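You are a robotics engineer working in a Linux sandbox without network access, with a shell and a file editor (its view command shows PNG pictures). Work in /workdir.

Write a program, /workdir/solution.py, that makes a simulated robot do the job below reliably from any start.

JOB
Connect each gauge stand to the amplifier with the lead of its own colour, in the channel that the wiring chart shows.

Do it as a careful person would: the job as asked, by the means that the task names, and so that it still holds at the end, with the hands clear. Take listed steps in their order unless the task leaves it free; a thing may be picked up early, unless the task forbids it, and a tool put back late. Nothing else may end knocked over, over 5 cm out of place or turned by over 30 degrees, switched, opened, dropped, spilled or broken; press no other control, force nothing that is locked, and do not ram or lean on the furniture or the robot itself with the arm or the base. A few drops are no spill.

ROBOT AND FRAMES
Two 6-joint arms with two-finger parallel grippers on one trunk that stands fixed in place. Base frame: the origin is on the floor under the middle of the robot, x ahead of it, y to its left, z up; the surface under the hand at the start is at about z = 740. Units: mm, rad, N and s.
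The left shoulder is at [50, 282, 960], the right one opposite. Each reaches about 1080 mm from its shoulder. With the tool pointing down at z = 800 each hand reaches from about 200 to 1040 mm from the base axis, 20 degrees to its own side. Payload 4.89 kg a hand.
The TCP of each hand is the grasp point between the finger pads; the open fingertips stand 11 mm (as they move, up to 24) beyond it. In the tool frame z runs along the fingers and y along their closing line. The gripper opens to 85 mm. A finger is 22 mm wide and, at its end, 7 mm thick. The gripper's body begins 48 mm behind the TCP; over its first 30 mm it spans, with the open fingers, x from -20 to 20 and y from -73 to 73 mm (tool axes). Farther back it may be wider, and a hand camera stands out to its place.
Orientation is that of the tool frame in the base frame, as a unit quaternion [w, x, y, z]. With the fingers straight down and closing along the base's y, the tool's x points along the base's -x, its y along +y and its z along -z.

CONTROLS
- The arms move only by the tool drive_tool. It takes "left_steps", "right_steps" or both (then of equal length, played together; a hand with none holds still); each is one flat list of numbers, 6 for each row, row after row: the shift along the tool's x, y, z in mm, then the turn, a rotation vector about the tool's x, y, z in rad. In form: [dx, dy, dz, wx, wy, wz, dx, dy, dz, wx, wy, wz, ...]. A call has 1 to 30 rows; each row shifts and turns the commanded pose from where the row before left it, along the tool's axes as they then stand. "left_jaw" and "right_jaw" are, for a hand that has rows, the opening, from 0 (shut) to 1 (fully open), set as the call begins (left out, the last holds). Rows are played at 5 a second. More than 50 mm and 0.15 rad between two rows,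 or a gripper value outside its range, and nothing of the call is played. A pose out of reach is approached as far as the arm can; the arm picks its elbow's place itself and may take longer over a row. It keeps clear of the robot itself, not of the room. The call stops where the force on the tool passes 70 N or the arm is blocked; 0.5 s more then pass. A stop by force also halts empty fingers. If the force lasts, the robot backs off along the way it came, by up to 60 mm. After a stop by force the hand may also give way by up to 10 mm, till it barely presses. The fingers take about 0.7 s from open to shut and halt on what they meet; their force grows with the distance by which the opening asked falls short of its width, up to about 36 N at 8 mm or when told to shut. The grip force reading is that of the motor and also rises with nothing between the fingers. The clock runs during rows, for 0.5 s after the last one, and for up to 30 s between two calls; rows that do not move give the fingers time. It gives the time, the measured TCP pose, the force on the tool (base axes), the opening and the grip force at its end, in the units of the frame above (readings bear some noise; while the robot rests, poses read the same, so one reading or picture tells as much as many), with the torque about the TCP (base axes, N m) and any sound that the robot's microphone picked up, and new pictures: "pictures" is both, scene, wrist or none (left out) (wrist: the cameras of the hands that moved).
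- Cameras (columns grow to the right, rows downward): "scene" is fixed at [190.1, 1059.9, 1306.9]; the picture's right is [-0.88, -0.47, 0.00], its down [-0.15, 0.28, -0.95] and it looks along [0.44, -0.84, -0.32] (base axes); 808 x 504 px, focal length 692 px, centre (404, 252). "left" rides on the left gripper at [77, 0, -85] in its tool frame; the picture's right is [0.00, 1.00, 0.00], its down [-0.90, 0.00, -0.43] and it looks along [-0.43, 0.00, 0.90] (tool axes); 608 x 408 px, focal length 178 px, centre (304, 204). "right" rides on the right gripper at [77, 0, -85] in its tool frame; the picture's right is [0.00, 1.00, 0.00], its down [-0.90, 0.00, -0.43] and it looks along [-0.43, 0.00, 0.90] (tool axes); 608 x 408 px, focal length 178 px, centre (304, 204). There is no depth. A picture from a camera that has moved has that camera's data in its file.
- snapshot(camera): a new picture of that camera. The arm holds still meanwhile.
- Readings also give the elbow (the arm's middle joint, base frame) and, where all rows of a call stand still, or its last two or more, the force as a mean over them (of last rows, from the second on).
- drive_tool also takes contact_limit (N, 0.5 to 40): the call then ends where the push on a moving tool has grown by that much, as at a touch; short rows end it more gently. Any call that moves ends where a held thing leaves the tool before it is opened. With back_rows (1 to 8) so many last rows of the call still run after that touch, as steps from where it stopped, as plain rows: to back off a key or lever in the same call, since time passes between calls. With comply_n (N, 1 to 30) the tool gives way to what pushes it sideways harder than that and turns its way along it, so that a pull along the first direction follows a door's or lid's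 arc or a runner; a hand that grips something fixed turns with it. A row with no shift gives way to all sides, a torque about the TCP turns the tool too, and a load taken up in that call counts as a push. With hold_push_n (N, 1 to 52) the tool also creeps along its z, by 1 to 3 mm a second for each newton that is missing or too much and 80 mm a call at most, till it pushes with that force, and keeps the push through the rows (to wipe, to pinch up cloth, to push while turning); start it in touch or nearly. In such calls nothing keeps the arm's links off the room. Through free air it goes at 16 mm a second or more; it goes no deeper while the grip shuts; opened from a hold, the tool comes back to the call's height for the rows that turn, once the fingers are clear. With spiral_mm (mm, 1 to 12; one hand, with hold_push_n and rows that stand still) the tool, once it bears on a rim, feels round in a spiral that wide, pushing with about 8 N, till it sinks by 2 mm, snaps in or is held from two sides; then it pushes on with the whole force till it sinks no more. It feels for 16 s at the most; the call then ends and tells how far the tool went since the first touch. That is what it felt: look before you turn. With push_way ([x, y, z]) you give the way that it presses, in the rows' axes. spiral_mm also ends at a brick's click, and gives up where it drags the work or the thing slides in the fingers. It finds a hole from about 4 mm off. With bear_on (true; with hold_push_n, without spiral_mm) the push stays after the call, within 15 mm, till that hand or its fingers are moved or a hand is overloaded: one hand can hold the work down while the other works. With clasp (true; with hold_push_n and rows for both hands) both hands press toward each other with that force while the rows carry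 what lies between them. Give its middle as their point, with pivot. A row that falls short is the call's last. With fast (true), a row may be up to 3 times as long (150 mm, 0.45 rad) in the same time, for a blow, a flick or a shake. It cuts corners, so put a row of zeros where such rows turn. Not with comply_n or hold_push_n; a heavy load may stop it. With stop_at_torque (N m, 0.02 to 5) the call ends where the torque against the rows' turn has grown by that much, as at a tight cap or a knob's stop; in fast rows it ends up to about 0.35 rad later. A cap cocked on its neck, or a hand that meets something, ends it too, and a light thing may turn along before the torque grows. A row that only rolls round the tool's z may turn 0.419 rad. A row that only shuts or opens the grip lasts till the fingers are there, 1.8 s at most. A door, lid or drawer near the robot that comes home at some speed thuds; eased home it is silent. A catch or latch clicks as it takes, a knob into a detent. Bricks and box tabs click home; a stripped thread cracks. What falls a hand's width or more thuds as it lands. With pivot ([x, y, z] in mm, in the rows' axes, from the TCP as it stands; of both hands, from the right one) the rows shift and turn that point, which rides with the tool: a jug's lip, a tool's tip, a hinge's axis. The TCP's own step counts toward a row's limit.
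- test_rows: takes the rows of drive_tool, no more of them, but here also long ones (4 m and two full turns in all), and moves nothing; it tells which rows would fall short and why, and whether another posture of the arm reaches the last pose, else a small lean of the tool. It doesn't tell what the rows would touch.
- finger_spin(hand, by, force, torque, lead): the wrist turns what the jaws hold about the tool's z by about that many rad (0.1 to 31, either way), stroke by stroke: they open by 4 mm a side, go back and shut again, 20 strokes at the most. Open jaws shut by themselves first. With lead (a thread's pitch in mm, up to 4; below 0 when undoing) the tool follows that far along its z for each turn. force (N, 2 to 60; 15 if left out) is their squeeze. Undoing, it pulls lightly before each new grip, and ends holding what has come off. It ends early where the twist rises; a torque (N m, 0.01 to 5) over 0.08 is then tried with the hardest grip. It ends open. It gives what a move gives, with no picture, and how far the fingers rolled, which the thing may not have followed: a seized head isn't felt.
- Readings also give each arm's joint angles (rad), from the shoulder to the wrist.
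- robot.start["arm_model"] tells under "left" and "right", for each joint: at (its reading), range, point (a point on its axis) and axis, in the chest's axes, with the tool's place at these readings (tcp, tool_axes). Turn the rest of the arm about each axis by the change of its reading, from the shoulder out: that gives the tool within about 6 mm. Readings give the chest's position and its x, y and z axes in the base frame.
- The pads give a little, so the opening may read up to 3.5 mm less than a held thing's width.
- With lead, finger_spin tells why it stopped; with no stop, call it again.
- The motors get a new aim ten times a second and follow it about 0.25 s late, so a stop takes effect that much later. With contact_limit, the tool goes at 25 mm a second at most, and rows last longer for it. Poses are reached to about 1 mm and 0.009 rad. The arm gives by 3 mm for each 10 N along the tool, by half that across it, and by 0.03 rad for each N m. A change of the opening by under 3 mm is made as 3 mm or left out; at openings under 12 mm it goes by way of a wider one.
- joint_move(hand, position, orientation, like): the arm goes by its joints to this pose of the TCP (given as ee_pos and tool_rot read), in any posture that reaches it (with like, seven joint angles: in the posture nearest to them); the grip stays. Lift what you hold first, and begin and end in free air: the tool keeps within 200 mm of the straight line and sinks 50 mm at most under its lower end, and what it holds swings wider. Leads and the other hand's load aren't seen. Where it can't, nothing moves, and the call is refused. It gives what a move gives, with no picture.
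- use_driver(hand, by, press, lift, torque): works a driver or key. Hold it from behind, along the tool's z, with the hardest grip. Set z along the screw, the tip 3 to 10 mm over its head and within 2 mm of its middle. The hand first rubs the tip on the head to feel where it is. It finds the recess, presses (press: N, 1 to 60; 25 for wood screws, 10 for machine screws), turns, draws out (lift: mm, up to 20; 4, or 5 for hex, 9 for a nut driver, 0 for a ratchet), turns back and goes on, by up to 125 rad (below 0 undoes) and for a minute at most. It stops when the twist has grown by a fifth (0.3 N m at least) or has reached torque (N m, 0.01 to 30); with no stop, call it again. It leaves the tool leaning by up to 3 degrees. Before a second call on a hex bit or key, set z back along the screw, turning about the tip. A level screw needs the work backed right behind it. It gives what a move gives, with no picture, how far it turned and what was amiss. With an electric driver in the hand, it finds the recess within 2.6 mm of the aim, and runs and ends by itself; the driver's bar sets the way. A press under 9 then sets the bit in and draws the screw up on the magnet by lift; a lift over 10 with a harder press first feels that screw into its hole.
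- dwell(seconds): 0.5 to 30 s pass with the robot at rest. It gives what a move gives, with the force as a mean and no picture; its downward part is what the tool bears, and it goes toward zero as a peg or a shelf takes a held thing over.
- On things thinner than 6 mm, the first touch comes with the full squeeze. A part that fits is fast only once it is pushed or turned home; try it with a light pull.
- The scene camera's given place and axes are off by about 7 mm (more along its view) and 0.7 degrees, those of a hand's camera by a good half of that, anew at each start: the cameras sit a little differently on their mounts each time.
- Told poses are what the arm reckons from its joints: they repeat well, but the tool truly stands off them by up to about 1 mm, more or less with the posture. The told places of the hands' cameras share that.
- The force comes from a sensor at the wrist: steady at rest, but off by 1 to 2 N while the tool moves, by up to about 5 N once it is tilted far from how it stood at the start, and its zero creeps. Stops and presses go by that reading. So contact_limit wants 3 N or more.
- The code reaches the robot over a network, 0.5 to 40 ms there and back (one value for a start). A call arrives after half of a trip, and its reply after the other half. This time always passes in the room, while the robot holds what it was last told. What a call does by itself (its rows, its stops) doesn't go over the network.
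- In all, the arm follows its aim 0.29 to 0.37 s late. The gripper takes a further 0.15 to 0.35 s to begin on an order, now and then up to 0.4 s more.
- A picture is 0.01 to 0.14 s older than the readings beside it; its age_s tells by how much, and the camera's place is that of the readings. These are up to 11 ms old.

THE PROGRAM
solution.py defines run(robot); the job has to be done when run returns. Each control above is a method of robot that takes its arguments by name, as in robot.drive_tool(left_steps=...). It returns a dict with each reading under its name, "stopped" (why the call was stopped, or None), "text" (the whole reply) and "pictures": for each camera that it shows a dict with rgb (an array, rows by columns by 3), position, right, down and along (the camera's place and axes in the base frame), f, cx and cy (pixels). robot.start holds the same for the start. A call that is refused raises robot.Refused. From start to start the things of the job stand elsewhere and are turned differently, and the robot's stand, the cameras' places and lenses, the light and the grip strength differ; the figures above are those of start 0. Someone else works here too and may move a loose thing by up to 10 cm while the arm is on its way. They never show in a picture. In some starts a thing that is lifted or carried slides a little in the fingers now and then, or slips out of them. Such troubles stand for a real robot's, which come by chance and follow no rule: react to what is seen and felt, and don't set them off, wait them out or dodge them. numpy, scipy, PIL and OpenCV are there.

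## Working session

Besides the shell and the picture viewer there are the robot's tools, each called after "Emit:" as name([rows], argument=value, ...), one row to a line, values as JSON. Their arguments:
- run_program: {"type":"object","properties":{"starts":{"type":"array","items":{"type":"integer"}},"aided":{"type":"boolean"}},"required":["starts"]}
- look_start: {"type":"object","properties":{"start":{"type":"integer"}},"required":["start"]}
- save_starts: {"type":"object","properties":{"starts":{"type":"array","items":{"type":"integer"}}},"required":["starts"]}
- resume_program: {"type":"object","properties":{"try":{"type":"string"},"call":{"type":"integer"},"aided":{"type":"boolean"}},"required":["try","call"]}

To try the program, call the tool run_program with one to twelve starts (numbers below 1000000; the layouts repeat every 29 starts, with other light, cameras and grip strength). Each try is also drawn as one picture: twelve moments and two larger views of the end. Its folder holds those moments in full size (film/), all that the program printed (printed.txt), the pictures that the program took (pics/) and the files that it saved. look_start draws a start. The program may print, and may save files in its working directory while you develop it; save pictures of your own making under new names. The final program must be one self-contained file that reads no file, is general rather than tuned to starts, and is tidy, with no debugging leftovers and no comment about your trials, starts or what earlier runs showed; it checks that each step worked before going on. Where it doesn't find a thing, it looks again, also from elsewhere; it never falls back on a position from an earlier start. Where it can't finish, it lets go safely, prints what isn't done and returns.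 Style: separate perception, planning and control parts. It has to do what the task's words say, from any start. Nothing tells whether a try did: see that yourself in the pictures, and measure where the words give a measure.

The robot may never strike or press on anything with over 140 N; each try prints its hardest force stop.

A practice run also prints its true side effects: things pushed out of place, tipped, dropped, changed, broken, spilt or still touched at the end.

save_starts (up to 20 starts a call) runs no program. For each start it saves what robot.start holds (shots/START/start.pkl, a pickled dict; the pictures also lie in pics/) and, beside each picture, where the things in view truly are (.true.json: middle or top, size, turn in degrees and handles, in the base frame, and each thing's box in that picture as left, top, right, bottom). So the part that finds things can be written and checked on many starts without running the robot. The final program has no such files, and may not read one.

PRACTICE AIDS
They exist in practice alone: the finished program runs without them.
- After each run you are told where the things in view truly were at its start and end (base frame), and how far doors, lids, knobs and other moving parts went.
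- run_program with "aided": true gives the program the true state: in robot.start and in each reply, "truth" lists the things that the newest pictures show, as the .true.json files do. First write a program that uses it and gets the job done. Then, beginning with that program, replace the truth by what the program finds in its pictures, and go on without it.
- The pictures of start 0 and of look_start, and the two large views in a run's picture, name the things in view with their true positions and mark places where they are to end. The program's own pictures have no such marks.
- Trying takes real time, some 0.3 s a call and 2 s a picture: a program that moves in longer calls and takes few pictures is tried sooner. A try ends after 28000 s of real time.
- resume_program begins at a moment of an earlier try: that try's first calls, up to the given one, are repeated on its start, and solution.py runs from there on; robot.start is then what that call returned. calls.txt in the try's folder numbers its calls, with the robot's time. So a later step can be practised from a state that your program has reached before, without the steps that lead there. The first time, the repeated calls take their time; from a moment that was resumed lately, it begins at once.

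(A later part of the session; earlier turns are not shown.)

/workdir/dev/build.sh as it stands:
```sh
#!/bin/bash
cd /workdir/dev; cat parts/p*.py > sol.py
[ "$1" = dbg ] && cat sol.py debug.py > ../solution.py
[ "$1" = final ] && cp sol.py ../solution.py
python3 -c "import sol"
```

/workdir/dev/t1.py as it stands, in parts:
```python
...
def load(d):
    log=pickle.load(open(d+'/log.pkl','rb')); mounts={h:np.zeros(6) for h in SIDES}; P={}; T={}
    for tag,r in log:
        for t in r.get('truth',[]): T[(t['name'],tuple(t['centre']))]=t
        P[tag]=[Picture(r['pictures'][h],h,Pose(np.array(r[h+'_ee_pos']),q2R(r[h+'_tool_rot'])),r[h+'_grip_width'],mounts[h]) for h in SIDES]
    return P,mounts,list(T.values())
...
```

View /workdir/runs/027_start408/film.png

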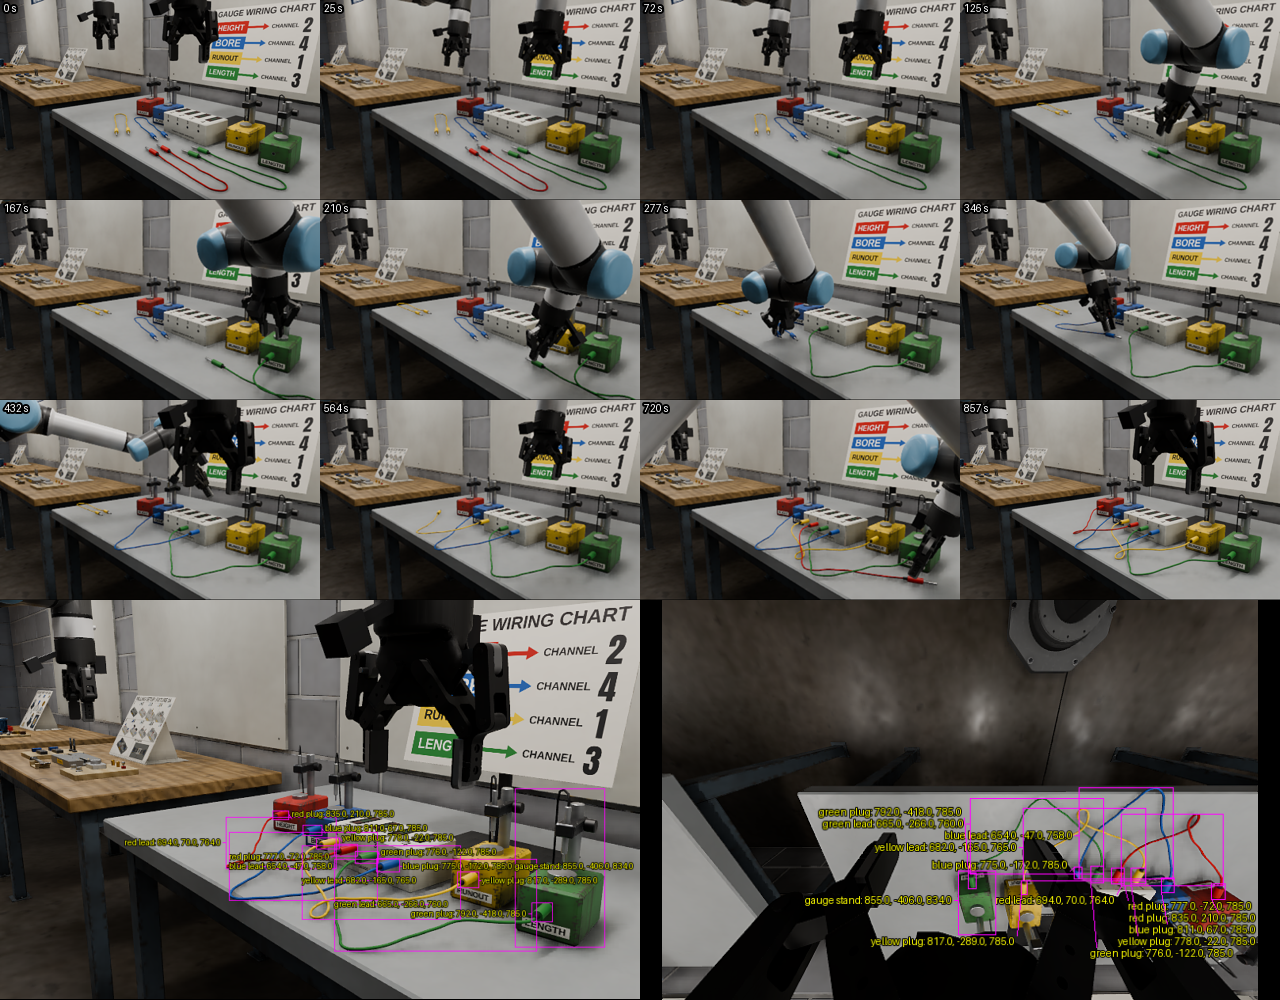

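View /workdir/runs/027_start402/film.png

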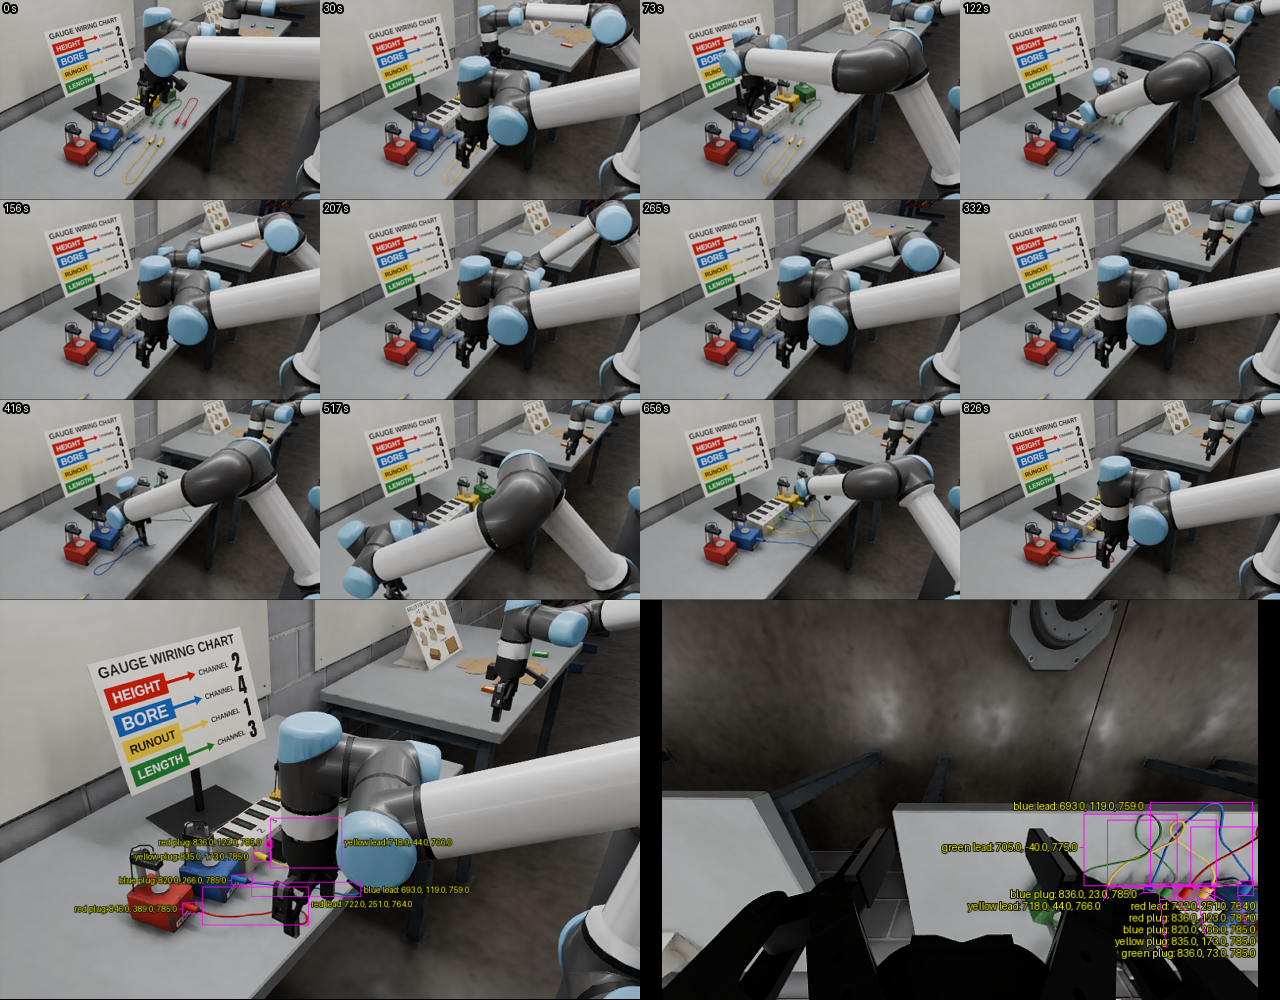

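```bash
cd /workdir; ls runs/027_start408; head -c 1500 runs/027_start408/calls.txt; echo; grep -n "run into something" -B28 -A6 solution.py | sed -n 1,90p; for d in runs/027_*; do echo $d $(grep -ci "thud" $d/calls.txt) $(cat $d/printed.txt | tr '\n' ' '); done
```

```text
calls.txt
film
film.png
pics
printed.txt
solution.py
1 2.1 s drive_tool
2 2.1 s snapshot
3 2.3 s snapshot
4 5.6 s drive_tool
5 5.6 s snapshot
6 5.8 s snapshot
7 8.0 s drive_tool
8 8.0 s snapshot
9 8.1 s snapshot
10 10.5 s drive_tool
11 10.5 s snapshot
12 10.7 s snapshot
13 13.3 s drive_tool
14 13.3 s snapshot
15 13.4 s snapshot
16 19.5 s drive_tool
17 20.5 s drive_tool
18 20.6 s snapshot
19 20.7 s snapshot
20 24.6 s drive_tool
21 24.6 s snapshot
22 24.7 s snapshot
23 30.1 s drive_tool
24 31.2 s drive_tool
25 34.5 s drive_tool
26 34.5 s snapshot
27 36.9 s drive_tool
28 38.3 s drive_tool
29 40.2 s drive_tool
30 66.2 s drive_tool
31 68.2 s drive_tool
32 72.0 s drive_tool
33 72.1 s snapshot
34 72.2 s snapshot
35 76.5 s drive_tool
36 80.6 s drive_tool
37 80.7 s snapshot
38 82.9 s drive_tool
39 83.9 s drive_tool
40 85.4 s drive_tool
41 87.3 s drive_tool
42 108.6 s drive_tool
43 110.7 s drive_tool
44 111.8 s drive_tool
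45 116.2 s drive_tool
46 116.2 s snapshot
47 116.3 s snapshot
48 120.9 s drive_tool
49 124.6 s drive_tool
50 124.7 s snapshot
51 125.9 s drive_tool
52 128.2 s drive_tool
53 129.3 s drive_tool
54 130.4 s drive_tool
55 132.7 s drive_tool
56 134.1 s drive_tool
57 134.2 s snapshot
58 148.8 s drive_tool
59 148.8 s snapshot
60 150.5 s drive_tool
61 151.5 s drive_tool
62 156.0 s drive_tool
63 157.3 s drive_tool
64 158.6 s drive_tool
65 159.9 s drive_tool
66 161.2 s drive_tool
67 162.4 s drive_tool
68 163.5 s drive_tool
69 165.2 s drive_tool
70 166.9 s drive_tool
71 168.0 s drive_tool
72 169.3 s drive_tool
73 172.6 s drive_tool
1574-    def follow(self, routes, step=40.0, opening=None, pause=True, **options):
1575-        """Drive hands together through their poses; gives why they stopped early."""
1576-        paths = {}
1577-        for hand, poses in routes.items():
1578-            legs = zip([self.aims[hand], *poses], poses)
1579-            paths[hand] = [pose for leg in legs for pose in subdivide(leg, step, 0.13) + [leg[1]] * pause]
1580-        count = max(map(len, paths.values()))
1581-        for first in range(0, count, ROWS_PER_CALL):
1582-            rows = range(first, min(first + ROWS_PER_CALL, count))
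1583-            part = {hand: [path[min(row, len(path) - 1)] for row in rows] for hand, path in paths.items()}
1584-            stopped = self.play(part, opening, **options)
1585-            if stopped:
1586-                return stopped
1587-        return None
1588-
1589-    def travel(self, routes, within=6.0, **options):
1590-        """Follow routes through free air, and make sure that the hands end within so many mm of their goals."""
1591-        for _ in range(3):
1592-            stopped = self.follow(routes, **options)
1593-            if stopped:
1594-                raise Trouble(f"the way was blocked ({stopped})")
1595-            gaps = {hand: self.pose(hand).gap(poses[-1]) for hand, poses in routes.items()}
1596-            routes = {hand: routes[hand][-1:] for hand, (distance, angle) in gaps.items()
1597-                      if distance > 1.6 or angle > 0.016}
1598-            if not routes:
1599-                return
1600-            self.aims.update({hand: self.pose(hand) for hand in routes})
1601-            if any(np.linalg.norm(self.force(hand)) > BLOCKED_FORCE for hand in routes):
1602:                raise Trouble("a hand has run into something")
1603-        if any(gaps[hand][0] > within for hand in routes):
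1604-            raise Trouble("a hand did not reach its place")
1605-
1606-    def feel_along(self, hand, poses, limit, step):
1607-        """Follow poses exactly, but stop at a touch; gives whether there was one."""
1608-        if self.follow({hand: poses}, step, contact_limit=limit):
runs/027_start400 0 All four stands are connected.
runs/027_start401 0 All four stands are connected.
runs/027_start402 0 Trying again: the blue plug slipped out. All four stands are connected.
runs/027_start403 0 All four stands are connected.
runs/027_start404 0 All four stands are connected.
runs/027_start405 0 All four stands are connected.
runs/027_start406 0 All four stands are connected.
runs/027_start407 0 All four stands are connected.
runs/027_start408 0 Trying again: a hand has run into something. All four stands are connected.
runs/027_start409 0 All four stands are connected.
runs/027_start410 0 All four stands are connected.
runs/027_start411 0 All four stands are connected.
```

```bash
cd /workdir; grep -n "BLOCKED_FORCE" solution.py; awk '{print $3,$4,$5,$6,$7,$8}' runs/027_start408/calls.txt | sort | uniq -c; ls runs/027_start408/pics | head -20; ls runs/027_start408/pics | wc -l; python - <<'E'
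import json,glob,re
t={int(l.split()[0]):l.split()[1] for l in open('/workdir/runs/027_start408/calls.txt')}
snaps=[int(l.split()[0]) for l in open('/workdir/runs/027_start408/calls.txt') if 'snapshot' in l]
fs=sorted(glob.glob('/workdir/runs/027_start408/pics/*.json'))
fs=[f for f in fs if not f.split('/')[-1].startswith('000')]
print(len(fs),len(snaps))
for f,s in zip(fs,snaps):
    d=json.load(open(f)); print(f.split('/')[-1],s,t[s],[round(x) for x in d['position']])
E
cat dev/debug.py | head -80
```

```text
1512:BLOCKED_FORCE = 12.0    # more than the force reading is ever off
1601:            if any(np.linalg.norm(self.force(hand)) > BLOCKED_FORCE for hand in routes):
    340 s drive_tool    
     67 s snapshot    
000_left.json
000_left.png
000_right.json
000_right.png
000_scene.json
000_scene.png
002_left.json
002_left.png
003_right.json
003_right.png
006_left.json
006_left.png
007_right.json
007_right.png
009_left.json
009_left.png
010_right.json
010_right.png
012_left.json
012_left.png
140
67 67
002_left.json 2 2.1 [527, 202, 1005]
003_right.json 3 2.3 [526, -199, 1005]
006_left.json 5 5.6 [576, 164, 882]
007_right.json 6 5.8 [576, -358, 882]
009_left.json 8 8.0 [610, 72, 996]
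010_right.json 9 8.1 [610, -265, 997]
012_left.json 11 10.5 [636, 60, 1044]
013_right.json 12 10.7 [636, -253, 1044]
016_left.json 14 13.3 [635, 162, 920]
017_right.json 15 13.4 [634, -356, 919]
021_left.json 18 20.6 [650, 70, 1001]
022_right.json 19 20.7 [650, -262, 1002]
025_left.json 21 24.6 [663, 105, 1081]
026_right.json 22 24.7 [663, -296, 1082]
031_right.json 26 34.5 [631, -301, 905]
041_left.json 33 72.1 [664, 105, 1082]
042_right.json 34 72.2 [663, -295, 1082]
046_left.json 37 80.7 [734, 223, 906]
058_left.json 46 116.2 [664, 106, 1083]
059_right.json 47 116.3 [662, -296, 1081]
063_right.json 50 124.7 [750, -335, 875]
071_right.json 57 134.2 [750, -335, 819]
074_right.json 59 148.8 [623, -446, 849]
113_left.json 93 198.2 [663, 105, 1083]
114_right.json 94 198.3 [662, -296, 1081]
117_right.json 97 206.2 [699, -422, 874]
123_right.json 102 213.4 [700, -420, 819]
126_right.json 104 228.2 [605, -118, 850]
143_left.json 120 252.3 [664, 105, 1083]
144_right.json 121 252.4 [662, -296, 1081]
148_right.json 124 259.9 [683, -151, 860]
161_left.json 136 286.2 [663, 104, 1081]
162_right.json 137 286.3 [663, -297, 1082]
166_left.json 140 294.4 [717, 85, 875]
171_left.json 145 301.8 [718, 86, 820]
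173_left.json 147 309.7 [639, 40, 848]
192_left.json 164 333.8 [662, 104, 1082]
193_right.json 165 334.0 [664, -296, 1081]
197_right.json 169 342.5 [675, 84, 874]
203_right.json 174 349.9 [675, 84, 819]
205_right.json 176 362.9 [605, -167, 849]
252_left.json 219 441.2 [663, 104, 1081]
253_right.json 220 441.3 [663, -296, 1081]
256_left.json 223 449.1 [705, 446, 874]
259_left.json 226 452.0 [706, 477, 875]
265_left.json 231 459.2 [707, 477, 820]
268_left.json 233 481.9 [605, -18, 847]
315_left.json 278 560.2 [664, 104, 1081]
316_right.json 279 560.3 [662, -297, 1082]
321_right.json 283 569.6 [703, 226, 846]
326_right.json 288 577.1 [701, 227, 792]
330_right.json 291 612.2 [634, -314, 813]
348_left.json 309 638.5 [663, 105, 1082]
349_right.json 310 638.6 [664, -296, 1082]
354_right.json 314 647.8 [722, -656, 875]
359_right.json 319 655.8 [681, -678, 819]
362_right.json 321 683.1 [606, -68, 850]
378_left.json 337 707.2 [664, 105, 1082]
379_right.json 338 707.4 [663, -296, 1082]
382_right.json 341 715.8 [776, -563, 875]
399_left.json 357 754.4 [664, 105, 1082]
400_right.json 358 754.6 [663, -296, 1081]
404_right.json 361 761.6 [627, -287, 860]
409_right.json 366 768.8 [628, -288, 805]
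414_right.json 370 801.9 [662, 161, 827]
450_left.json 405 854.0 [664, 105, 1082]
451_right.json 406 854.1 [664, -296, 1082]


# ---- development logging ----
import pickle, sys, time, traceback
_F=open('notes.txt','w'); _LOG=[]; _T0=time.time(); _J=[]; _TRUTH={}
def _n(*a): print(*a,file=_F,flush=True)
def _r(v,k=1): return np.round(np.asarray(v,float),k).tolist()
def _pl(p): return '%s(%.0f,%.0f,%.0f|%.2f)'%(p.colour[0],*p.centre[:2],np.degrees(p.yaw),p.score)
def _mv(m): return 'None' if m is None else '%s->%s %s t%.0f s%.0f a%.0f o%d c%.0f%s'%(_pl(m.plug),m.socket[0][0]+str(m.socket[1]+1),m.hand[0].upper(),np.degrees(m.grip.tilt),np.degrees(m.grip.skew),m.grip.along,m.grip.opening,m.cost,(' lean%.0f'%np.degrees(m.lean) if m.lean else '') if m.spot is None else ' RELAY'+_pl(m.spot))
def _who():
    f=sys._getframe(2); out=[]
    while f:
        if isinstance(f.f_locals.get('self'),Job) and f.f_code.co_name not in ('step','work','make','<lambda>','<genexpr>','poke','_st','_depth'): out.append(f.f_code.co_name)
        f=f.f_back
    return '/'.join(out[::-1])
_play=Arms.play; _calls=[0]
def _p(self,paths,opening=None,**o):
    self.readings.pop('heard',None); s=_play(self,paths,opening,**o); _calls[0]+=1; R=self.readings
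    _n('   #%d t%.1f rt%.0f %s'%(_calls[0],R['time'],time.time()-_T0,_who()),*['%s%s F%s w%.1f e%.1f/%.3f'%(h[0].upper(),_r(R[h+'_ee_pos']),_r(self.force(h)),R[h+'_grip_width'],*self.pose(h).gap(self.aims[h])) for h in paths],R.get('heard') or '',(s or '')[:150])
    return s
Arms.play=_p
def _look(self,hand):
    rep=self.robot.snapshot(camera=hand); data=rep['pictures'][hand]; _calls[0]+=1
    sc=_J[0].scene
    _LOG.append(dict(call=_calls[0],who=_who(),hand=hand,tool=(self.pose(hand).position,self.pose(hand).axes),opening=self.opening(hand),mount=self.mounts[hand].copy(),
        data=dict(data,rgb=cv2.imencode('.png',np.asarray(data['rgb']))[1]),truth=rep.get('truth'),boxes={n:(b.x,b.y,b.yaw) for n,b in sc.boxes.items()},done=set(sc.filled),wanted=dict(sc.wanted)))
    _n('   #%d pic%d %s %s'%(_calls[0],len(_LOG)-1,hand,_who()))
    return Picture(data,hand,self.pose(hand),self.opening(hand),self.mounts[hand])
Arms.look=_look
def _wrap(owner,name,show):
    f=getattr(owner,name) if owner else globals()[name]
    def g(*a,**k):
        t=time.process_time(); r=f(*a,**k); _n(name,'[%.1fs]'%(time.process_time()-t),show(r,*a)); return r
    setattr(owner,name,g) if owner else globals().__setitem__(name,g)
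_wrap(Planner,'next_move',lambda r,s,k:'lim%d '%k+_mv(r)+'   of '+' '.join(map(_pl,s.scene.loose)))
_wrap(Planner,'way_out',lambda r,*a:round(r))
_wrap(Planner,'replan',lambda r,*a:_mv(r))
def _sh(r,p,h,lying=None):
    if r is None: return None
    b=r.in_base(p.tool); g=h.in_base(p.tool); return _r([*((b.centre-g.centre)@level_axes(g.yaw)),np.degrees(math.asin(b.axis[2]))])
_wrap(None,'see_held',_sh)
_wrap(Planner,'next_clearing',lambda r,*a:r and ('sweep ' if isinstance(r,Sweep) else 'hoist ')+r.hand[0].upper()+' '+_pl(r.plug))
_wrap(Job,'look_over_bench',lambda r,j,v:(r,{k[0][0]+str(k[1]+1):j.scene.bench.standing_out(j.scene.entering(k,HOME_DEPTH)) for k in j.scene.filled}))
_wrap(Planner,'press',lambda r,*a:r and (r.hand,round(np.degrees(r.tilt)),r.brace and (_r(r.brace.position,0),_r(np.degrees(r.brace.angles),0))))
_dp=Job.depth
def _depth(self,*a): r=_dp(self,*a); _n('      d%.1f'%r); return r
Job.depth=_depth
_wrap(None,'socket_offset',lambda r,*a:r if r is None else _r(r))
_wrap(None,'wiring_from',lambda r,x:(r,len(x)))
_wrap(None,'calibrate',lambda r,p,b,m,f:({n[0]:sum(s[1]==n for s in r) for n in b},[_r(v[:3]) for v in m.values()]))
_wrap(Job,'survey',lambda r,j:{n[0]:_r([b.x,b.y,np.degrees(b.yaw)]) for n,b in j.scene.boxes.items()})
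_ti=Trouble.__init__
def _tr(self,*a): _ti(self,*a); _n('TROUBLE',*a)
Trouble.__init__=_tr
_ji=Job.__init__
def _j(self,robot): _ji(self,robot); _J.append(self)
Job.__init__=_j
_run=run
def run(robot):
    try: _run(robot)
    except Exception: _n(traceback.format_exc()); raise
    finally: pickle.dump(_LOG,open('log.pkl','wb'))
_step=Job.step
def _st(self):
    try: return _step(self)
    except Trouble: raise
    except Exception: _n('TROUBLE BUG',traceback.format_exc()); print('BUG'); raise
Job.step=_st
```

```bash
cd /workdir; sed -n 336,362p runs/027_start408/calls.txt; ls runs/027_start408/film; python - <<'E'
import cv2,numpy as np
p='/workdir/runs/027_start408/pics/'
im=[cv2.imread(p+n+'.png') for n in ('379_right','382_right','400_right','404_right')]
cv2.imwrite('/tmp/m408.png',np.vstack([np.hstack(im[:2]),np.hstack(im[2:])]))
E
```

```text
336 707.2 s drive_tool
337 707.2 s snapshot
338 707.4 s snapshot
339 711.9 s drive_tool
340 715.8 s drive_tool
341 715.8 s snapshot
342 718.1 s drive_tool
343 720.4 s drive_tool
344 722.7 s drive_tool
345 724.2 s drive_tool
346 727.1 s drive_tool
347 728.2 s drive_tool
348 729.2 s drive_tool
349 737.4 s drive_tool
350 738.5 s drive_tool
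351 739.6 s drive_tool
352 741.3 s drive_tool
353 742.5 s drive_tool
354 744.2 s drive_tool
355 750.4 s drive_tool
356 754.4 s drive_tool
357 754.4 s snapshot
358 754.6 s snapshot
359 758.3 s drive_tool
360 761.6 s drive_tool
361 761.6 s snapshot
362 762.9 s drive_tool
00_0s.png
01_25s.png
02_72s.png
03_125s.png
04_167s.png
05_210s.png
06_277s.png
07_346s.png
08_432s.png
09_564s.png
10_720s.png
11_857s.png
```

View /tmp/m408.png

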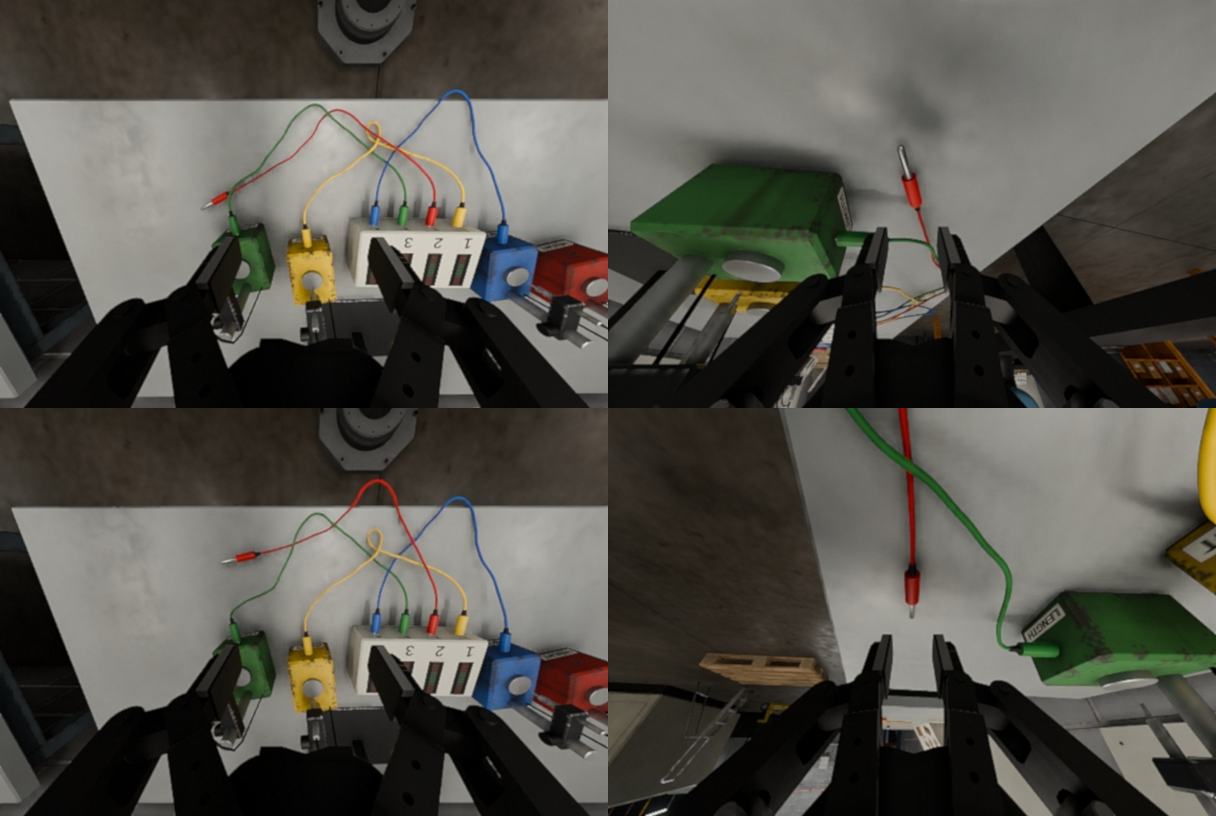

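```bash
cd /workdir/dev; cp ../solution.py final_027.py; cp -r parts parts_v27; ./build.sh dbg
```

```text
(no output)
```

Emit:
run_program(starts=[408,402])

```text
start 408: the program ran to its end; ended at 774 s after 366 calls; force stops 0; side effects: none; picture: runs/028_start408/film.png
truly, at the start (base frame, mm): red lead middle [632.0, -291.0, 743.0]; red plug middle [624.0, -135.0, 747.0], turned 1.0 degrees; red plug middle [666.0, -139.0, 747.0], turned 1.0 degrees; blue lead middle [775.0, 100.0, 743.0]; blue plug middle [706.0, -40.0, 747.0], turned -13.0 degrees; blue plug middle [745.0, -53.0, 747.0], turned 159.0 degrees; yellow lead middle [727.0, 211.0, 743.0]; yellow plug middle [633.0, 86.0, 747.0], turned 144.0 degrees; yellow plug middle [670.0, 66.0, 747.0], turned -25.0 degrees; green lead middle [730.0, -374.0, 743.0]; green plug middle [702.0, -220.0, 747.0], turned 9.0 degrees; green plug middle [744.0, -219.0, 747.0], turned 180.0 degrees; gauge stand middle [873.0, 77.0, 834.0], turned -80.0 degrees; gauge stand middle [896.0, 228.0, 834.0], turned -74.0 degrees; gauge stand middle [855.0, -406.0, 834.0], turned -79.0 degrees; gauge stand middle [879.0, -281.0, 834.0], turned -82.0 degrees
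truly, at the end (base frame, mm): red lead middle [701.0, 68.0, 763.0]; red plug middle [777.0, -72.0, 785.0], turned 83.0 degrees; red plug middle [834.0, 210.0, 785.0], turned 105.0 degrees; blue lead middle [654.0, -48.0, 759.0]; blue plug middle [776.0, -172.0, 785.0], turned -164.0 degrees; blue plug middle [810.0, 66.0, 785.0], turned -89.0 degrees; yellow lead middle [681.0, -165.0, 767.0]; yellow plug middle [778.0, -22.0, 785.0], turned -108.0 degrees; yellow plug middle [815.0, -289.0, 785.0], turned 105.0 degrees; green lead middle [661.0, -274.0, 770.0]; green plug middle [777.0, -122.0, 785.0], turned -91.0 degrees; green plug middle [792.0, -417.0, 785.0], turned 99.0 degrees; gauge stand middle [855.0, -406.0, 834.0], turned -79.0 degrees
Trying again: the red lead caught on something.
All four stands are connected.

start 402: the program ran to its end; ended at 1038 s after 525 calls; force stops 0; side effects: none; picture: runs/028_start402/film.png
truly, at the start (base frame, mm): red lead middle [706.0, -181.0, 743.0]; red plug middle [657.0, -34.0, 747.0], turned 16.0 degrees; red plug middle [698.0, -26.0, 747.0], turned 17.0 degrees; blue lead middle [794.0, 331.0, 743.0]; blue plug middle [774.0, 182.0, 747.0], turned -7.0 degrees; blue plug middle [815.0, 175.0, 747.0], turned 169.0 degrees; yellow lead middle [679.0, 296.0, 743.0]; yellow plug middle [680.0, 141.0, 747.0], turned -179.0 degrees; yellow plug middle [721.0, 147.0, 747.0], turned 12.0 degrees; green lead middle [791.0, -117.0, 743.0]; green plug middle [755.0, 28.0, 747.0], turned 22.0 degrees; green plug middle [795.0, 41.0, 747.0], turned -164.0 degrees; gauge stand middle [882.0, 280.0, 834.0], turned -77.0 degrees; gauge stand middle [875.0, -201.0, 834.0], turned -111.0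 degrees
truly, at the end (base frame, mm): red lead middle [722.0, 251.0, 764.0]; red plug middle [837.0, 123.0, 785.0], turned -62.0 degrees; red plug middle [846.0, 389.0, 785.0], turned 97.0 degrees; blue lead middle [685.0, 121.0, 758.0]; blue plug middle [822.0, 23.0, 784.0], turned -99.0 degrees; blue plug middle [820.0, 266.0, 785.0], turned 105.0 degrees; yellow lead middle [719.0, 45.0, 766.0]; yellow plug middle [836.0, 173.0, 785.0], turned 178.0 degrees; yellow plug middle [841.0, -78.0, 785.0], turned -89.0 degrees; green lead middle [696.0, -36.0, 773.0]; green plug middle [836.0, 73.0, 785.0], turned -91.0 degrees; green plug middle [815.0, -178.0, 785.0], turned -104.0 degrees
Trying again: the fingers shut to 0.0 mm, not on the plug alone.
Trying again: the blue plug swings in the fingers instead of going in.
Trying again: the blue plug is not where it was.
Trying again: the blue plug is not where it was.
Trying again: the blue plug is not where it was.
Trying again: the blue plug is not where it was.
Trying again: the blue plug is not where it was.
Trying again: the blue plug is not where it was.
Trying again: the blue plug is not where it was.
Trying again: the blue plug is not where it was.
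Not done: the blue lead is not in channel 4.
```

```bash
cd /workdir/runs; grep -n "TROUBLE" 028_start40*/notes.txt; n=$(grep -n "swings" 028_start402/notes.txt | head -1 | cut -d: -f1); sed -n "$((n-75)),$((n+45))p" 028_start402/notes.txt | cut -c1-220
```

```text
028_start402/notes.txt:260:TROUBLE the fingers shut to 0.0 mm, not on the plug alone
028_start402/notes.txt:417:TROUBLE the blue plug swings in the fingers instead of going in
028_start402/notes.txt:705:TROUBLE the blue plug is not where it was
028_start402/notes.txt:717:TROUBLE the blue plug is not where it was
028_start402/notes.txt:729:TROUBLE the blue plug is not where it was
028_start402/notes.txt:741:TROUBLE the blue plug is not where it was
028_start402/notes.txt:771:TROUBLE the blue plug is not where it was
028_start402/notes.txt:793:TROUBLE the blue plug is not where it was
028_start402/notes.txt:815:TROUBLE the blue plug is not where it was
028_start402/notes.txt:836:TROUBLE the blue plug is not where it was
028_start408/notes.txt:509:TROUBLE the red lead caught on something
      d20.0
   #231 t461.1 rt547 press_home/push L[767.5, 253.5, 799.4] F[-8.7, -1.3, 1.6] w9.8 e2.0/0.002  
      d20.4
   #232 t462.2 rt548 press_home/push L[767.0, 253.7, 799.3] F[-1.6, -0.7, -1.0] w9.8 e0.9/0.003  
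   #233 t463.5 rt551 press_home L[766.9, 253.8, 799.2] F[-0.8, 0.0, 0.0] w7.4 e0.9/0.003  
      d19.9
      d19.9
   #234 t464.8 rt552 press_home/push L[767.0, 253.8, 799.3] F[-10.3, -1.3, 0.9] w7.4 e3.1/0.005  
      d19.9
   #235 t466.1 rt554 press_home/push L[767.2, 253.6, 799.4] F[-18.9, -2.8, 2.6] w7.4 e6.4/0.014  
      d20.0
   #236 t467.4 rt556 press_home/push L[771.5, 254.7, 799.9] F[-17.4, -3.4, 1.5] w7.4 e5.6/0.014  
      d24.4
   #237 t468.7 rt560 press_home/push L[774.4, 255.4, 799.7] F[-15.6, -2.2, 0.6] w7.4 e5.3/0.014  
      d27.4
   #238 t469.8 rt562 press_home/push L[776.5, 255.8, 799.9] F[-14.8, -2.9, 0.0] w7.4 e4.8/0.012 snap 
      d29.5
   #239 t470.9 rt565 press_home/push L[776.1, 256.5, 800.1] F[1.3, -1.7, -1.9] w7.4 e1.6/0.002  
   #240 t472.4 rt566 press_home/release L[776.0, 256.3, 801.1] F[0.4, -0.6, -0.5] w26.1 e1.1/0.008  
   #241 t474.1 rt567 press_home/release L[776.0, 256.6, 855.8] F[0.3, -0.3, -0.6] w26.5 e1.0/0.008  
   #242 t477.3 rt569 look_over_bench/look_from/go L[761.2, 297.7, 984.7] F[0.4, -0.3, -0.9] w85.0 e1.3/0.008 R[762.6, -102.1, 985.1] F[0.0, 1.2, 0.7] w85.0 e0.4/0.007  
   #243 pic42 left look_over_bench/look_from
   #244 pic43 right look_over_bench/look_from
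look_over_bench [1.0s] (True, {'g1': np.float64(2.0), 'b1': np.float64(1.5), 'a3': np.float64(2.0)})
next_clearing [0.0s] None
next_move [0.0s] lim3 b(771,193,-74|0.89)->a4 L t20 s0 a0 o29 c0   of r(698,-384,101|0.95) r(738,-371,101|0.94) y(696,511,-99|0.99) y(737,510,-99|0.96) b(771,193,-74|0.89)
   #245 t481.4 rt574 approach/park/go R[500.6, -451.0, 1000.0] F[0.3, 0.8, 0.2] w85.0 e1.2/0.002  
   #246 t484.6 rt575 approach/go L[769.5, 199.3, 821.3] F[-0.1, -0.9, -0.2] w29.2 e0.8/0.003  
   #247 pic44 left approach/look_closely
replan [0.0s] b(771,194,-74|1.06)->a4 L t20 s0 a0 o29 c0
   #248 t485.8 rt577 pick/go L[770.6, 199.9, 821.6] F[0.0, -0.9, -0.6] w29.2 e1.3/0.003  
   #249 t488.2 rt578 pick L[770.0, 200.7, 785.0] F[0.4, -0.8, -0.2] w29.2 e1.2/0.003  
   #250 t490.5 rt580 pick L[770.4, 199.8, 766.3] F[0.0, -1.5, -0.1] w29.2 e1.3/0.003  
   #251 t492.0 rt581 pick L[770.3, 199.8, 766.4] F[0.2, -1.0, 0.2] w14.0 e1.2/0.003  
   #252 pic45 left pick
see_held [0.0s] [-0.4, -0.3, 0.1, -0.4]
way_out [0.0s] 0
   #253 t506.0 rt614 line_up/carry_to/carry L[767.5, 22.4, 796.3] F[0.1, -0.5, -0.2] w13.7 e0.9/0.007  
   #254 pic46 left line_up
see_held [0.0s] [-1.0, 0.5, -3.9, 1.5]
socket_offset [0.0s] [0.3, -0.8]
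      d-25.4
   #255 t507.7 rt618 insert/find_mouth L[787.0, 23.0, 807.7] F[-0.1, -0.8, -0.6] w13.7 e1.0/0.004  
   #256 t508.8 rt620 insert/find_mouth L[787.8, 22.0, 808.7] F[0.0, -0.7, -1.0] w13.7 e1.8/0.004  
   #257 t509.9 rt622 insert/find_mouth L[786.3, 22.5, 808.6] F[0.1, -0.5, -0.9] w13.7 e1.3/0.004  
   #258 t514.2 rt634 insert/find_mouth L[801.7, 23.0, 808.4] F[-1.8, -0.2, 0.4] w13.3 e0.9/0.003  
      d8.2
      d8.2
   #259 t515.5 rt637 insert/push L[803.4, 22.8, 808.8] F[-7.5, 1.2, 1.8] w13.3 e2.5/0.007  
      d9.7
   #260 t516.8 rt641 insert/push L[806.7, 23.0, 811.0] F[-6.8, 0.8, 3.2] w12.5 e2.5/0.005  
      d13.1
   #261 t517.9 rt644 insert/push L[809.1, 23.2, 815.8] F[-2.8, -0.3, 9.4] w0.0 e5.4/0.005  
      d15.7
   #262 t519.2 rt645 insert/push L[809.8, 23.0, 816.1] F[-2.7, -1.0, 4.9] w0.0 e3.2/0.003  
      d16.3
   #263 t520.3 rt647 insert/push L[810.6, 23.0, 816.1] F[-1.5, -0.9, 3.4] w0.0 e1.9/0.005  
      d17.2
   #264 t521.4 rt649 insert/push L[811.3, 23.3, 816.1] F[-0.9, -0.6, 2.6] w0.0 e0.9/0.004  
      d17.8
   #265 t522.5 rt651 insert/push L[811.6, 22.8, 816.0] F[-1.0, 0.9, 2.9] w0.0 e0.6/0.005  
      d18.1
   #266 t523.6 rt653 insert/push L[812.3, 23.6, 816.4] F[-0.7, -0.2, 1.3] w0.0 e0.5/0.004  
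      d18.8
   #267 t524.4 rt654 insert/push L[815.7, 23.1, 816.9] F[-0.3, -0.4, 0.7] w0.0 e0.0/0.000  stopped in row 3 (left hand): the held thing left the tool; the commanded pose is now the measured one
      d22.2
   #268 t525.7 rt657 insert/push L[819.1, 22.9, 817.1] F[-0.3, 0.2, 0.4] w0.0 e0.1/0.000  
      d25.6
   #269 t526.8 rt659 insert/push L[820.6, 22.8, 817.1] F[-0.4, 0.1, 0.5] w0.0 e0.4/0.000  
      d27.1
   #270 t527.9 rt661 insert/push L[822.4, 23.0, 817.0] F[-0.3, 0.0, 0.6] w0.0 e0.3/0.000  
      d28.9
   #271 t529.0 rt663 insert/push L[823.5, 22.7, 817.2] F[-0.6, -0.1, 0.7] w0.0 e0.6/0.000  
      d30.0
   #272 t530.1 rt664 insert/push L[823.8, 22.8, 817.9] F[-0.3, -0.1, 0.3] w0.0 e0.3/0.000  
TROUBLE the blue plug swings in the fingers instead of going in
   #273 t531.4 rt665 free_hands/release L[823.7, 22.8, 817.8] F[-0.4, -0.2, 0.5] w26.1 e0.3/0.000  
   #274 t533.1 rt666 free_hands/release L[823.5, 22.6, 872.8] F[0.1, -0.4, -0.1] w26.1 e0.4/0.000  
   #275 t537.3 rt668 free_hands L[823.4, 22.5, 955.4] F[0.1, 0.1, 0.3] w26.1 e0.7/0.000  
   #276 t540.5 rt670 look_over_bench/look_from/go L[762.3, 298.2, 985.7] F[0.5, -0.3, -0.1] w85.0 e0.8/0.003 R[761.7, -101.1, 984.6] F[-0.5, 0.8, 0.8] w85.0 e0.9/0.002  
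   #277 pic47 left look_over_bench/look_from
   #278 pic48 right look_over_bench/look_from
look_over_bench [1.1s] (True, {'g1': np.float64(1.5), 'b1': np.float64(1.5), 'a3': np.float64(1.5)})
next_clearing [0.0s] None
next_move [0.2s] lim3 y(696,511,-99|0.99)->a1 L t20 s0 a7 o29 c8   of r(699,-384,101|0.95) r(738,-371,101|0.93) y(696,511,-99|0.99) y(737,510,-99|0.96) b(824,39,-3|0.85)
   #279 t544.9 rt675 approach/park/go R[500.4, -450.8, 999.9] F[0.4, 0.7, 0.7] w85.0 e0.9/0.005  
   #280 t548.6 rt678 approach/go L[695.4, 511.4, 822.4] F[-0.2, -1.1, 0.8] w28.9 e0.6/0.003  
   #281 pic49 left approach/look_closely
replan [0.0s] y(695,511,-99|1.08)->a1 L t20 s0 a0 o29 c0
   #282 t549.9 rt679 pick/go L[696.9, 517.1, 822.4] F[-0.1, -0.7, 0.1] w28.9 e0.7/0.001  
   #283 t552.2 rt681 pick L[696.5, 517.7, 786.7] F[-0.3, -0.2, 0.6] w28.9 e0.7/0.001  
   #284 t554.5 rt682 pick L[696.6, 517.6, 767.8] F[0.1, -0.4, 0.6] w28.9 e0.8/0.001  
   #285 t556.0 rt683 pick L[696.6, 517.6, 767.7] F[0.0, -0.3, 0.1] w14.0 e0.7/0.001  
   #286 pic50 left pick
see_held [0.0s] [-0.9, -0.1, 0.0, -0.1]
way_out [0.0s] 0
   #287 t576.9 rt731 line_up/carry_to/carry L[766.4, 172.8, 799.3] F[0.0, 0.2, 0.3] w14.0 e0.6/0.005  
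   #288 pic51 left line_up
see_held [0.0s] [0.1, 0.1, 0.4, 0.2]
socket_offset [0.0s] [-0.1, -0.7]
      d-24.8
   #289 t578.5 rt735 insert/find_mouth L[784.1, 173.3, 805.7] F[-0.4, 0.0, 0.5] w14.0 e0.2/0.006  
   #290 t582.8 rt747 insert/find_mouth L[800.1, 173.2, 806.2] F[-0.2, -0.1, -0.4] w14.0 e1.3/0.006  
      d8.9
      d8.9
   #291 t584.1 rt750 insert/push L[802.3, 172.9, 806.1] F[-4.3, 1.3, 0.6] w14.0 e2.6/0.003  
      d11.1
   #292 t585.4 rt754 insert/push L[806.2, 173.3, 806.5] F[-4.6, 0.3, -0.2] w14.0 e2.3/0.003  
      d15.0
   #293 t586.7 rt757 insert/push L[808.9, 173.1, 806.4] F[-7.0, 0.6, 0.3] w14.0 e3.1/0.002  
      d17.6
   #294 t588.0 rt760 insert/push L[810.1, 173.2, 806.5] F[-10.3, 0.3, 0.4] w14.0 e4.8/0.006  
      d18.7
   #295 t589.1 rt763 insert/push L[812.7, 173.3, 806.1] F[-10.9, 0.6, 0.5] w14.0 e4.1/0.008  
      d21.3
   #296 t590.2 rt765 insert/push L[813.6, 173.5, 806.3] F[-11.8, 0.2, -0.7] w14.0 e4.9/0.009  
      d22.2
   #297 t591.3 rt767 insert/push L[815.5, 173.4, 806.0] F[-11.1, -0.9, 1.1] w14.0 e4.5/0.008  
      d24.1
   #298 t592.4 rt770 insert/push L[816.9, 173.2, 806.3] F[-11.1, 0.1, -0.1] w14.0 e4.7/0.009  
      d25.5
```

```bash
cd /workdir/runs; n=$(grep -n "TROUBLE" 028_start408/notes.txt | head -1 | cut -d: -f1); sed -n "$((n-22)),$((n+18))p" 028_start408/notes.txt | cut -c1-220; cd ..; grep -n "class BenchView" solution.py; grep -n "^class \|^def " solution.py | sed -n 20,80p
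```

```text
   #310 t642.8 rt971 insert/push R[761.7, -71.2, 804.6] F[-10.2, -1.2, 1.3] w14.1 e4.0/0.013 snap 
      d29.6
   #311 t643.9 rt972 insert/push R[761.6, -71.5, 804.5] F[0.0, 2.8, -2.3] w14.1 e2.5/0.009  
   #312 t645.1 rt974 release R[761.8, -72.8, 805.6] F[0.5, 0.1, 0.1] w26.5 e0.8/0.007  
   #313 t646.8 rt975 release R[761.5, -72.8, 860.6] F[0.2, 0.0, -0.3] w26.5 e0.9/0.006  
   #314 t650.0 rt977 look_over_bench/look_from/go L[725.3, 104.0, 984.8] F[-0.6, 1.5, 0.6] w84.8 e0.7/0.003 R[724.6, -296.1, 984.3] F[-2.6, 0.3, -0.2] w85.3 e0.7/0.002  
   #315 pic57 left look_over_bench/look_from
   #316 pic58 right look_over_bench/look_from
look_over_bench [0.4s] (True, {'a2': np.float64(2.0), 'b1': np.float64(2.0), 'a1': np.float64(2.5), 'a4': np.float64(-0.0), 'g1': np.float64(-0.0), 'y1': inf, 'a3': np.float64(1.0)})
next_clearing [0.0s] None
next_move [0.8s] lim3 r(741,-455,-61|0.81)->r1 R t20 s-180 a-6 o29 c139 RELAYr(676,-460,-61|0.00)   of r(741,-455,-61|0.81)
   #317 t654.3 rt982 approach/park/go L[500.6, 450.8, 999.1] F[0.0, 1.0, 0.4] w84.8 e1.3/0.005  
   #318 t658.6 rt984 approach/go R[741.1, -454.9, 820.6] F[-2.9, 0.5, 0.1] w28.3 e1.6/0.005  
   #319 t659.7 rt985 approach/go R[742.1, -455.7, 822.0] F[-2.9, 0.5, 0.0] w28.3 e0.7/0.007  
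   #320 pic59 right approach/look_closely
replan [0.8s] r(739,-453,-60|1.01)->r1 R t20 s-180 a-6 o29 c139 RELAYr(676,-460,-60|0.00)
   #321 t661.7 rt988 pick/go R[740.5, -454.3, 822.2] F[-3.0, 0.5, -0.2] w28.3 e0.9/0.005  
   #322 t664.0 rt991 pick R[740.0, -455.1, 786.3] F[-3.1, 0.5, 0.3] w28.3 e1.2/0.005  
   #323 t666.3 rt992 pick R[740.2, -454.5, 767.1] F[-2.9, 0.2, 0.4] w28.3 e0.7/0.005  
   #324 t667.5 rt994 pick R[740.3, -454.5, 767.1] F[-2.9, 0.5, 0.6] w14.1 e0.8/0.005  
way_out [0.0s] 50
   #325 t669.5 rt1003 carry R[726.9, -434.8, 769.1] F[-7.0, -0.7, 2.5] w14.1 e2.2/0.006  stopped in row 2 (right hand): the force on the tool changed by as much as was asked; the commanded pose now lies on the row's line
TROUBLE the red lead caught on something
   #326 t677.4 rt1028 put_aside/lay_down/carry_to/carry R[677.4, -461.7, 779.4] F[-2.8, 0.5, -0.1] w14.1 e1.2/0.008  
   #327 t679.0 rt1032 put_aside/lay_down R[677.5, -461.5, 767.4] F[-3.0, 0.3, 0.1] w14.1 e1.2/0.008  
   #328 t680.3 rt1035 put_aside/lay_down/release R[677.4, -461.5, 767.4] F[-2.9, 0.5, 0.3] w26.5 e1.1/0.008  
   #329 t682.0 rt1036 put_aside/lay_down/release R[677.2, -461.6, 822.3] F[-3.1, 0.6, -0.3] w26.5 e1.0/0.008  
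   #330 t688.2 rt1039 free_hands R[677.4, -460.9, 955.0] F[-2.8, 0.4, -0.4] w26.5 e0.9/0.008  
   #331 t692.5 rt1041 look_over_bench/look_from/go L[724.5, 103.7, 984.8] F[-0.3, 0.4, 0.6] w84.8 e0.3/0.002 R[725.6, -295.9, 984.6] F[-2.3, -0.1, 0.1] w84.8 e1.1/0.010  
   #332 pic60 left look_over_bench/look_from
   #333 pic61 right look_over_bench/look_from
look_over_bench [0.5s] (True, {'a2': np.float64(1.5), 'b1': np.float64(1.5), 'a1': np.float64(2.5), 'a4': np.float64(0.5), 'g1': np.float64(1.5), 'y1': np.float64(4.0), 'a3': np.float64(1.5)})
next_clearing [0.0s] None
next_move [0.0s] lim3 r(679,-462,-78|0.91)->r1 R t28 s0 a0 o29 c6   of r(679,-462,-78|0.91)
   #334 t696.2 rt1045 approach/park/go L[500.6, 451.3, 999.2] F[-0.4, 1.0, -0.3] w84.8 e1.6/0.008  
   #335 t697.3 rt1046 approach/park/go L[500.2, 450.2, 999.9] F[-0.5, 0.5, 0.0] w84.8 e0.3/0.004  
   #336 t700.6 rt1048 approach/go R[677.7, -453.2, 821.9] F[0.4, 0.3, 0.8] w28.8 e0.9/0.006  
   #337 pic62 right approach/look_closely
replan [0.0s] r(679,-463,-78|0.98)->r1 R t28 s0 a0 o29 c6
   #338 t701.9 rt1049 pick/go R[677.6, -453.2, 821.9] F[0.5, 0.3, 0.6] w28.8 e0.6/0.003  
   #339 t704.2 rt1051 pick R[677.3, -453.0, 786.3] F[0.1, 0.6, 0.9] w28.8 e0.4/0.003  
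792:class BenchView:
367:def pattern_scores(picture, pattern, places):
380:def box_seeds(picture, name):
402:def find_box(picture, name):
417:def find_boxes(pictures, names, least=0.7):
429:def refit_box(pictures, box):
437:def near(pictures, box):
441:def find_socket(picture, box, index, window, between_fingers=False):
472:def socket_offset(picture, box, index):
481:def sight_stands(pictures, boxes):
492:def sight_sockets(pictures, boxes, filled, window):
503:def recounted(pictures, amplifier, filled):
510:def calibrate(pictures, boxes, mounts, filled):
565:def stand_yaw(pictures, stand):
610:def upright_view(picture):
618:def chart_bars(paint):
640:def chart_rows(picture, view):
655:def digit_scores(ink):
671:def read_chart(picture):
687:def wiring_from(readings):
706:def lead_paint(picture, colour):
711:def bench_view(picture, boxes):
720:def without_plugs(picture, mask, plugs, grow=3):
726:def plug_pattern(picture, colour, shown):
740:def barrel_rims(plug):
748:def outline_score(picture, paint, plug):
760:def fit_lying_plug(picture, colour, pattern, seed, reach):
775:def boot_slide(picture, plug):
792:class BenchView:
895:def barrel_ends(held):
902:def find_arc(picture, colour, arc, paint_side):
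919:def see_held(picture, held, lying):
965:class Reach:
1008:class Grip:
1063:def grips_by_preference():
1074:def astride(plug, tilt, lean):
1081:def cord_side(plug):
1086:def hand_balls(pose, opening, held=None):
1094:def with_tail(plug):
1100:def lifted(plug, back=0.0):
1105:def ball_gap(some, others):
1110:class Move:
1126:class Sweep:
1134:class Press:
1143:class Scene:
1179:class Obstacles:
1210:class Planner:
1515:class Trouble(Exception):
1519:class Arms:
1666:def mirrored(hand, x, y, z, yaw, tilt, origin=(0.0, 0.0)):
1671:def viewpoint(target, yaw, distance, elevation, tilt):
1678:def holding(held, plug, lean):
1684:def showing(held, plug, lean):
1692:class Job:
2136:def run(robot):
2148:def _n(*a): print(*a,file=_F,flush=True)
2149:def _r(v,k=1): return np.round(np.asarray(v,float),k).tolist()
2150:def _pl(p): return '%s(%.0f,%.0f,%.0f|%.2f)'%(p.colour[0],*p.centre[:2],np.degrees(p.yaw),p.score)
2151:def _mv(m): return 'None' if m is None else '%s->%s %s t%.0f s%.0f a%.0f o%d c%.0f%s'%(_pl(m.plug),m.socket[0][0]+str(m.socket[1]+1),m.hand[0].upper(),np.degrees(m.grip.tilt),np.degrees(m.grip.skew),m.grip.along,m.grip.opening,m.cost,(' lean%.0f'%np.degrees(m.lean) if m.lean else '') if m.spot is None else ' RELAY'+_pl(m.spot))
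2152:def _who():
2159:def _p(self,paths,opening=None,**o):
2164:def _look(self,hand):
```

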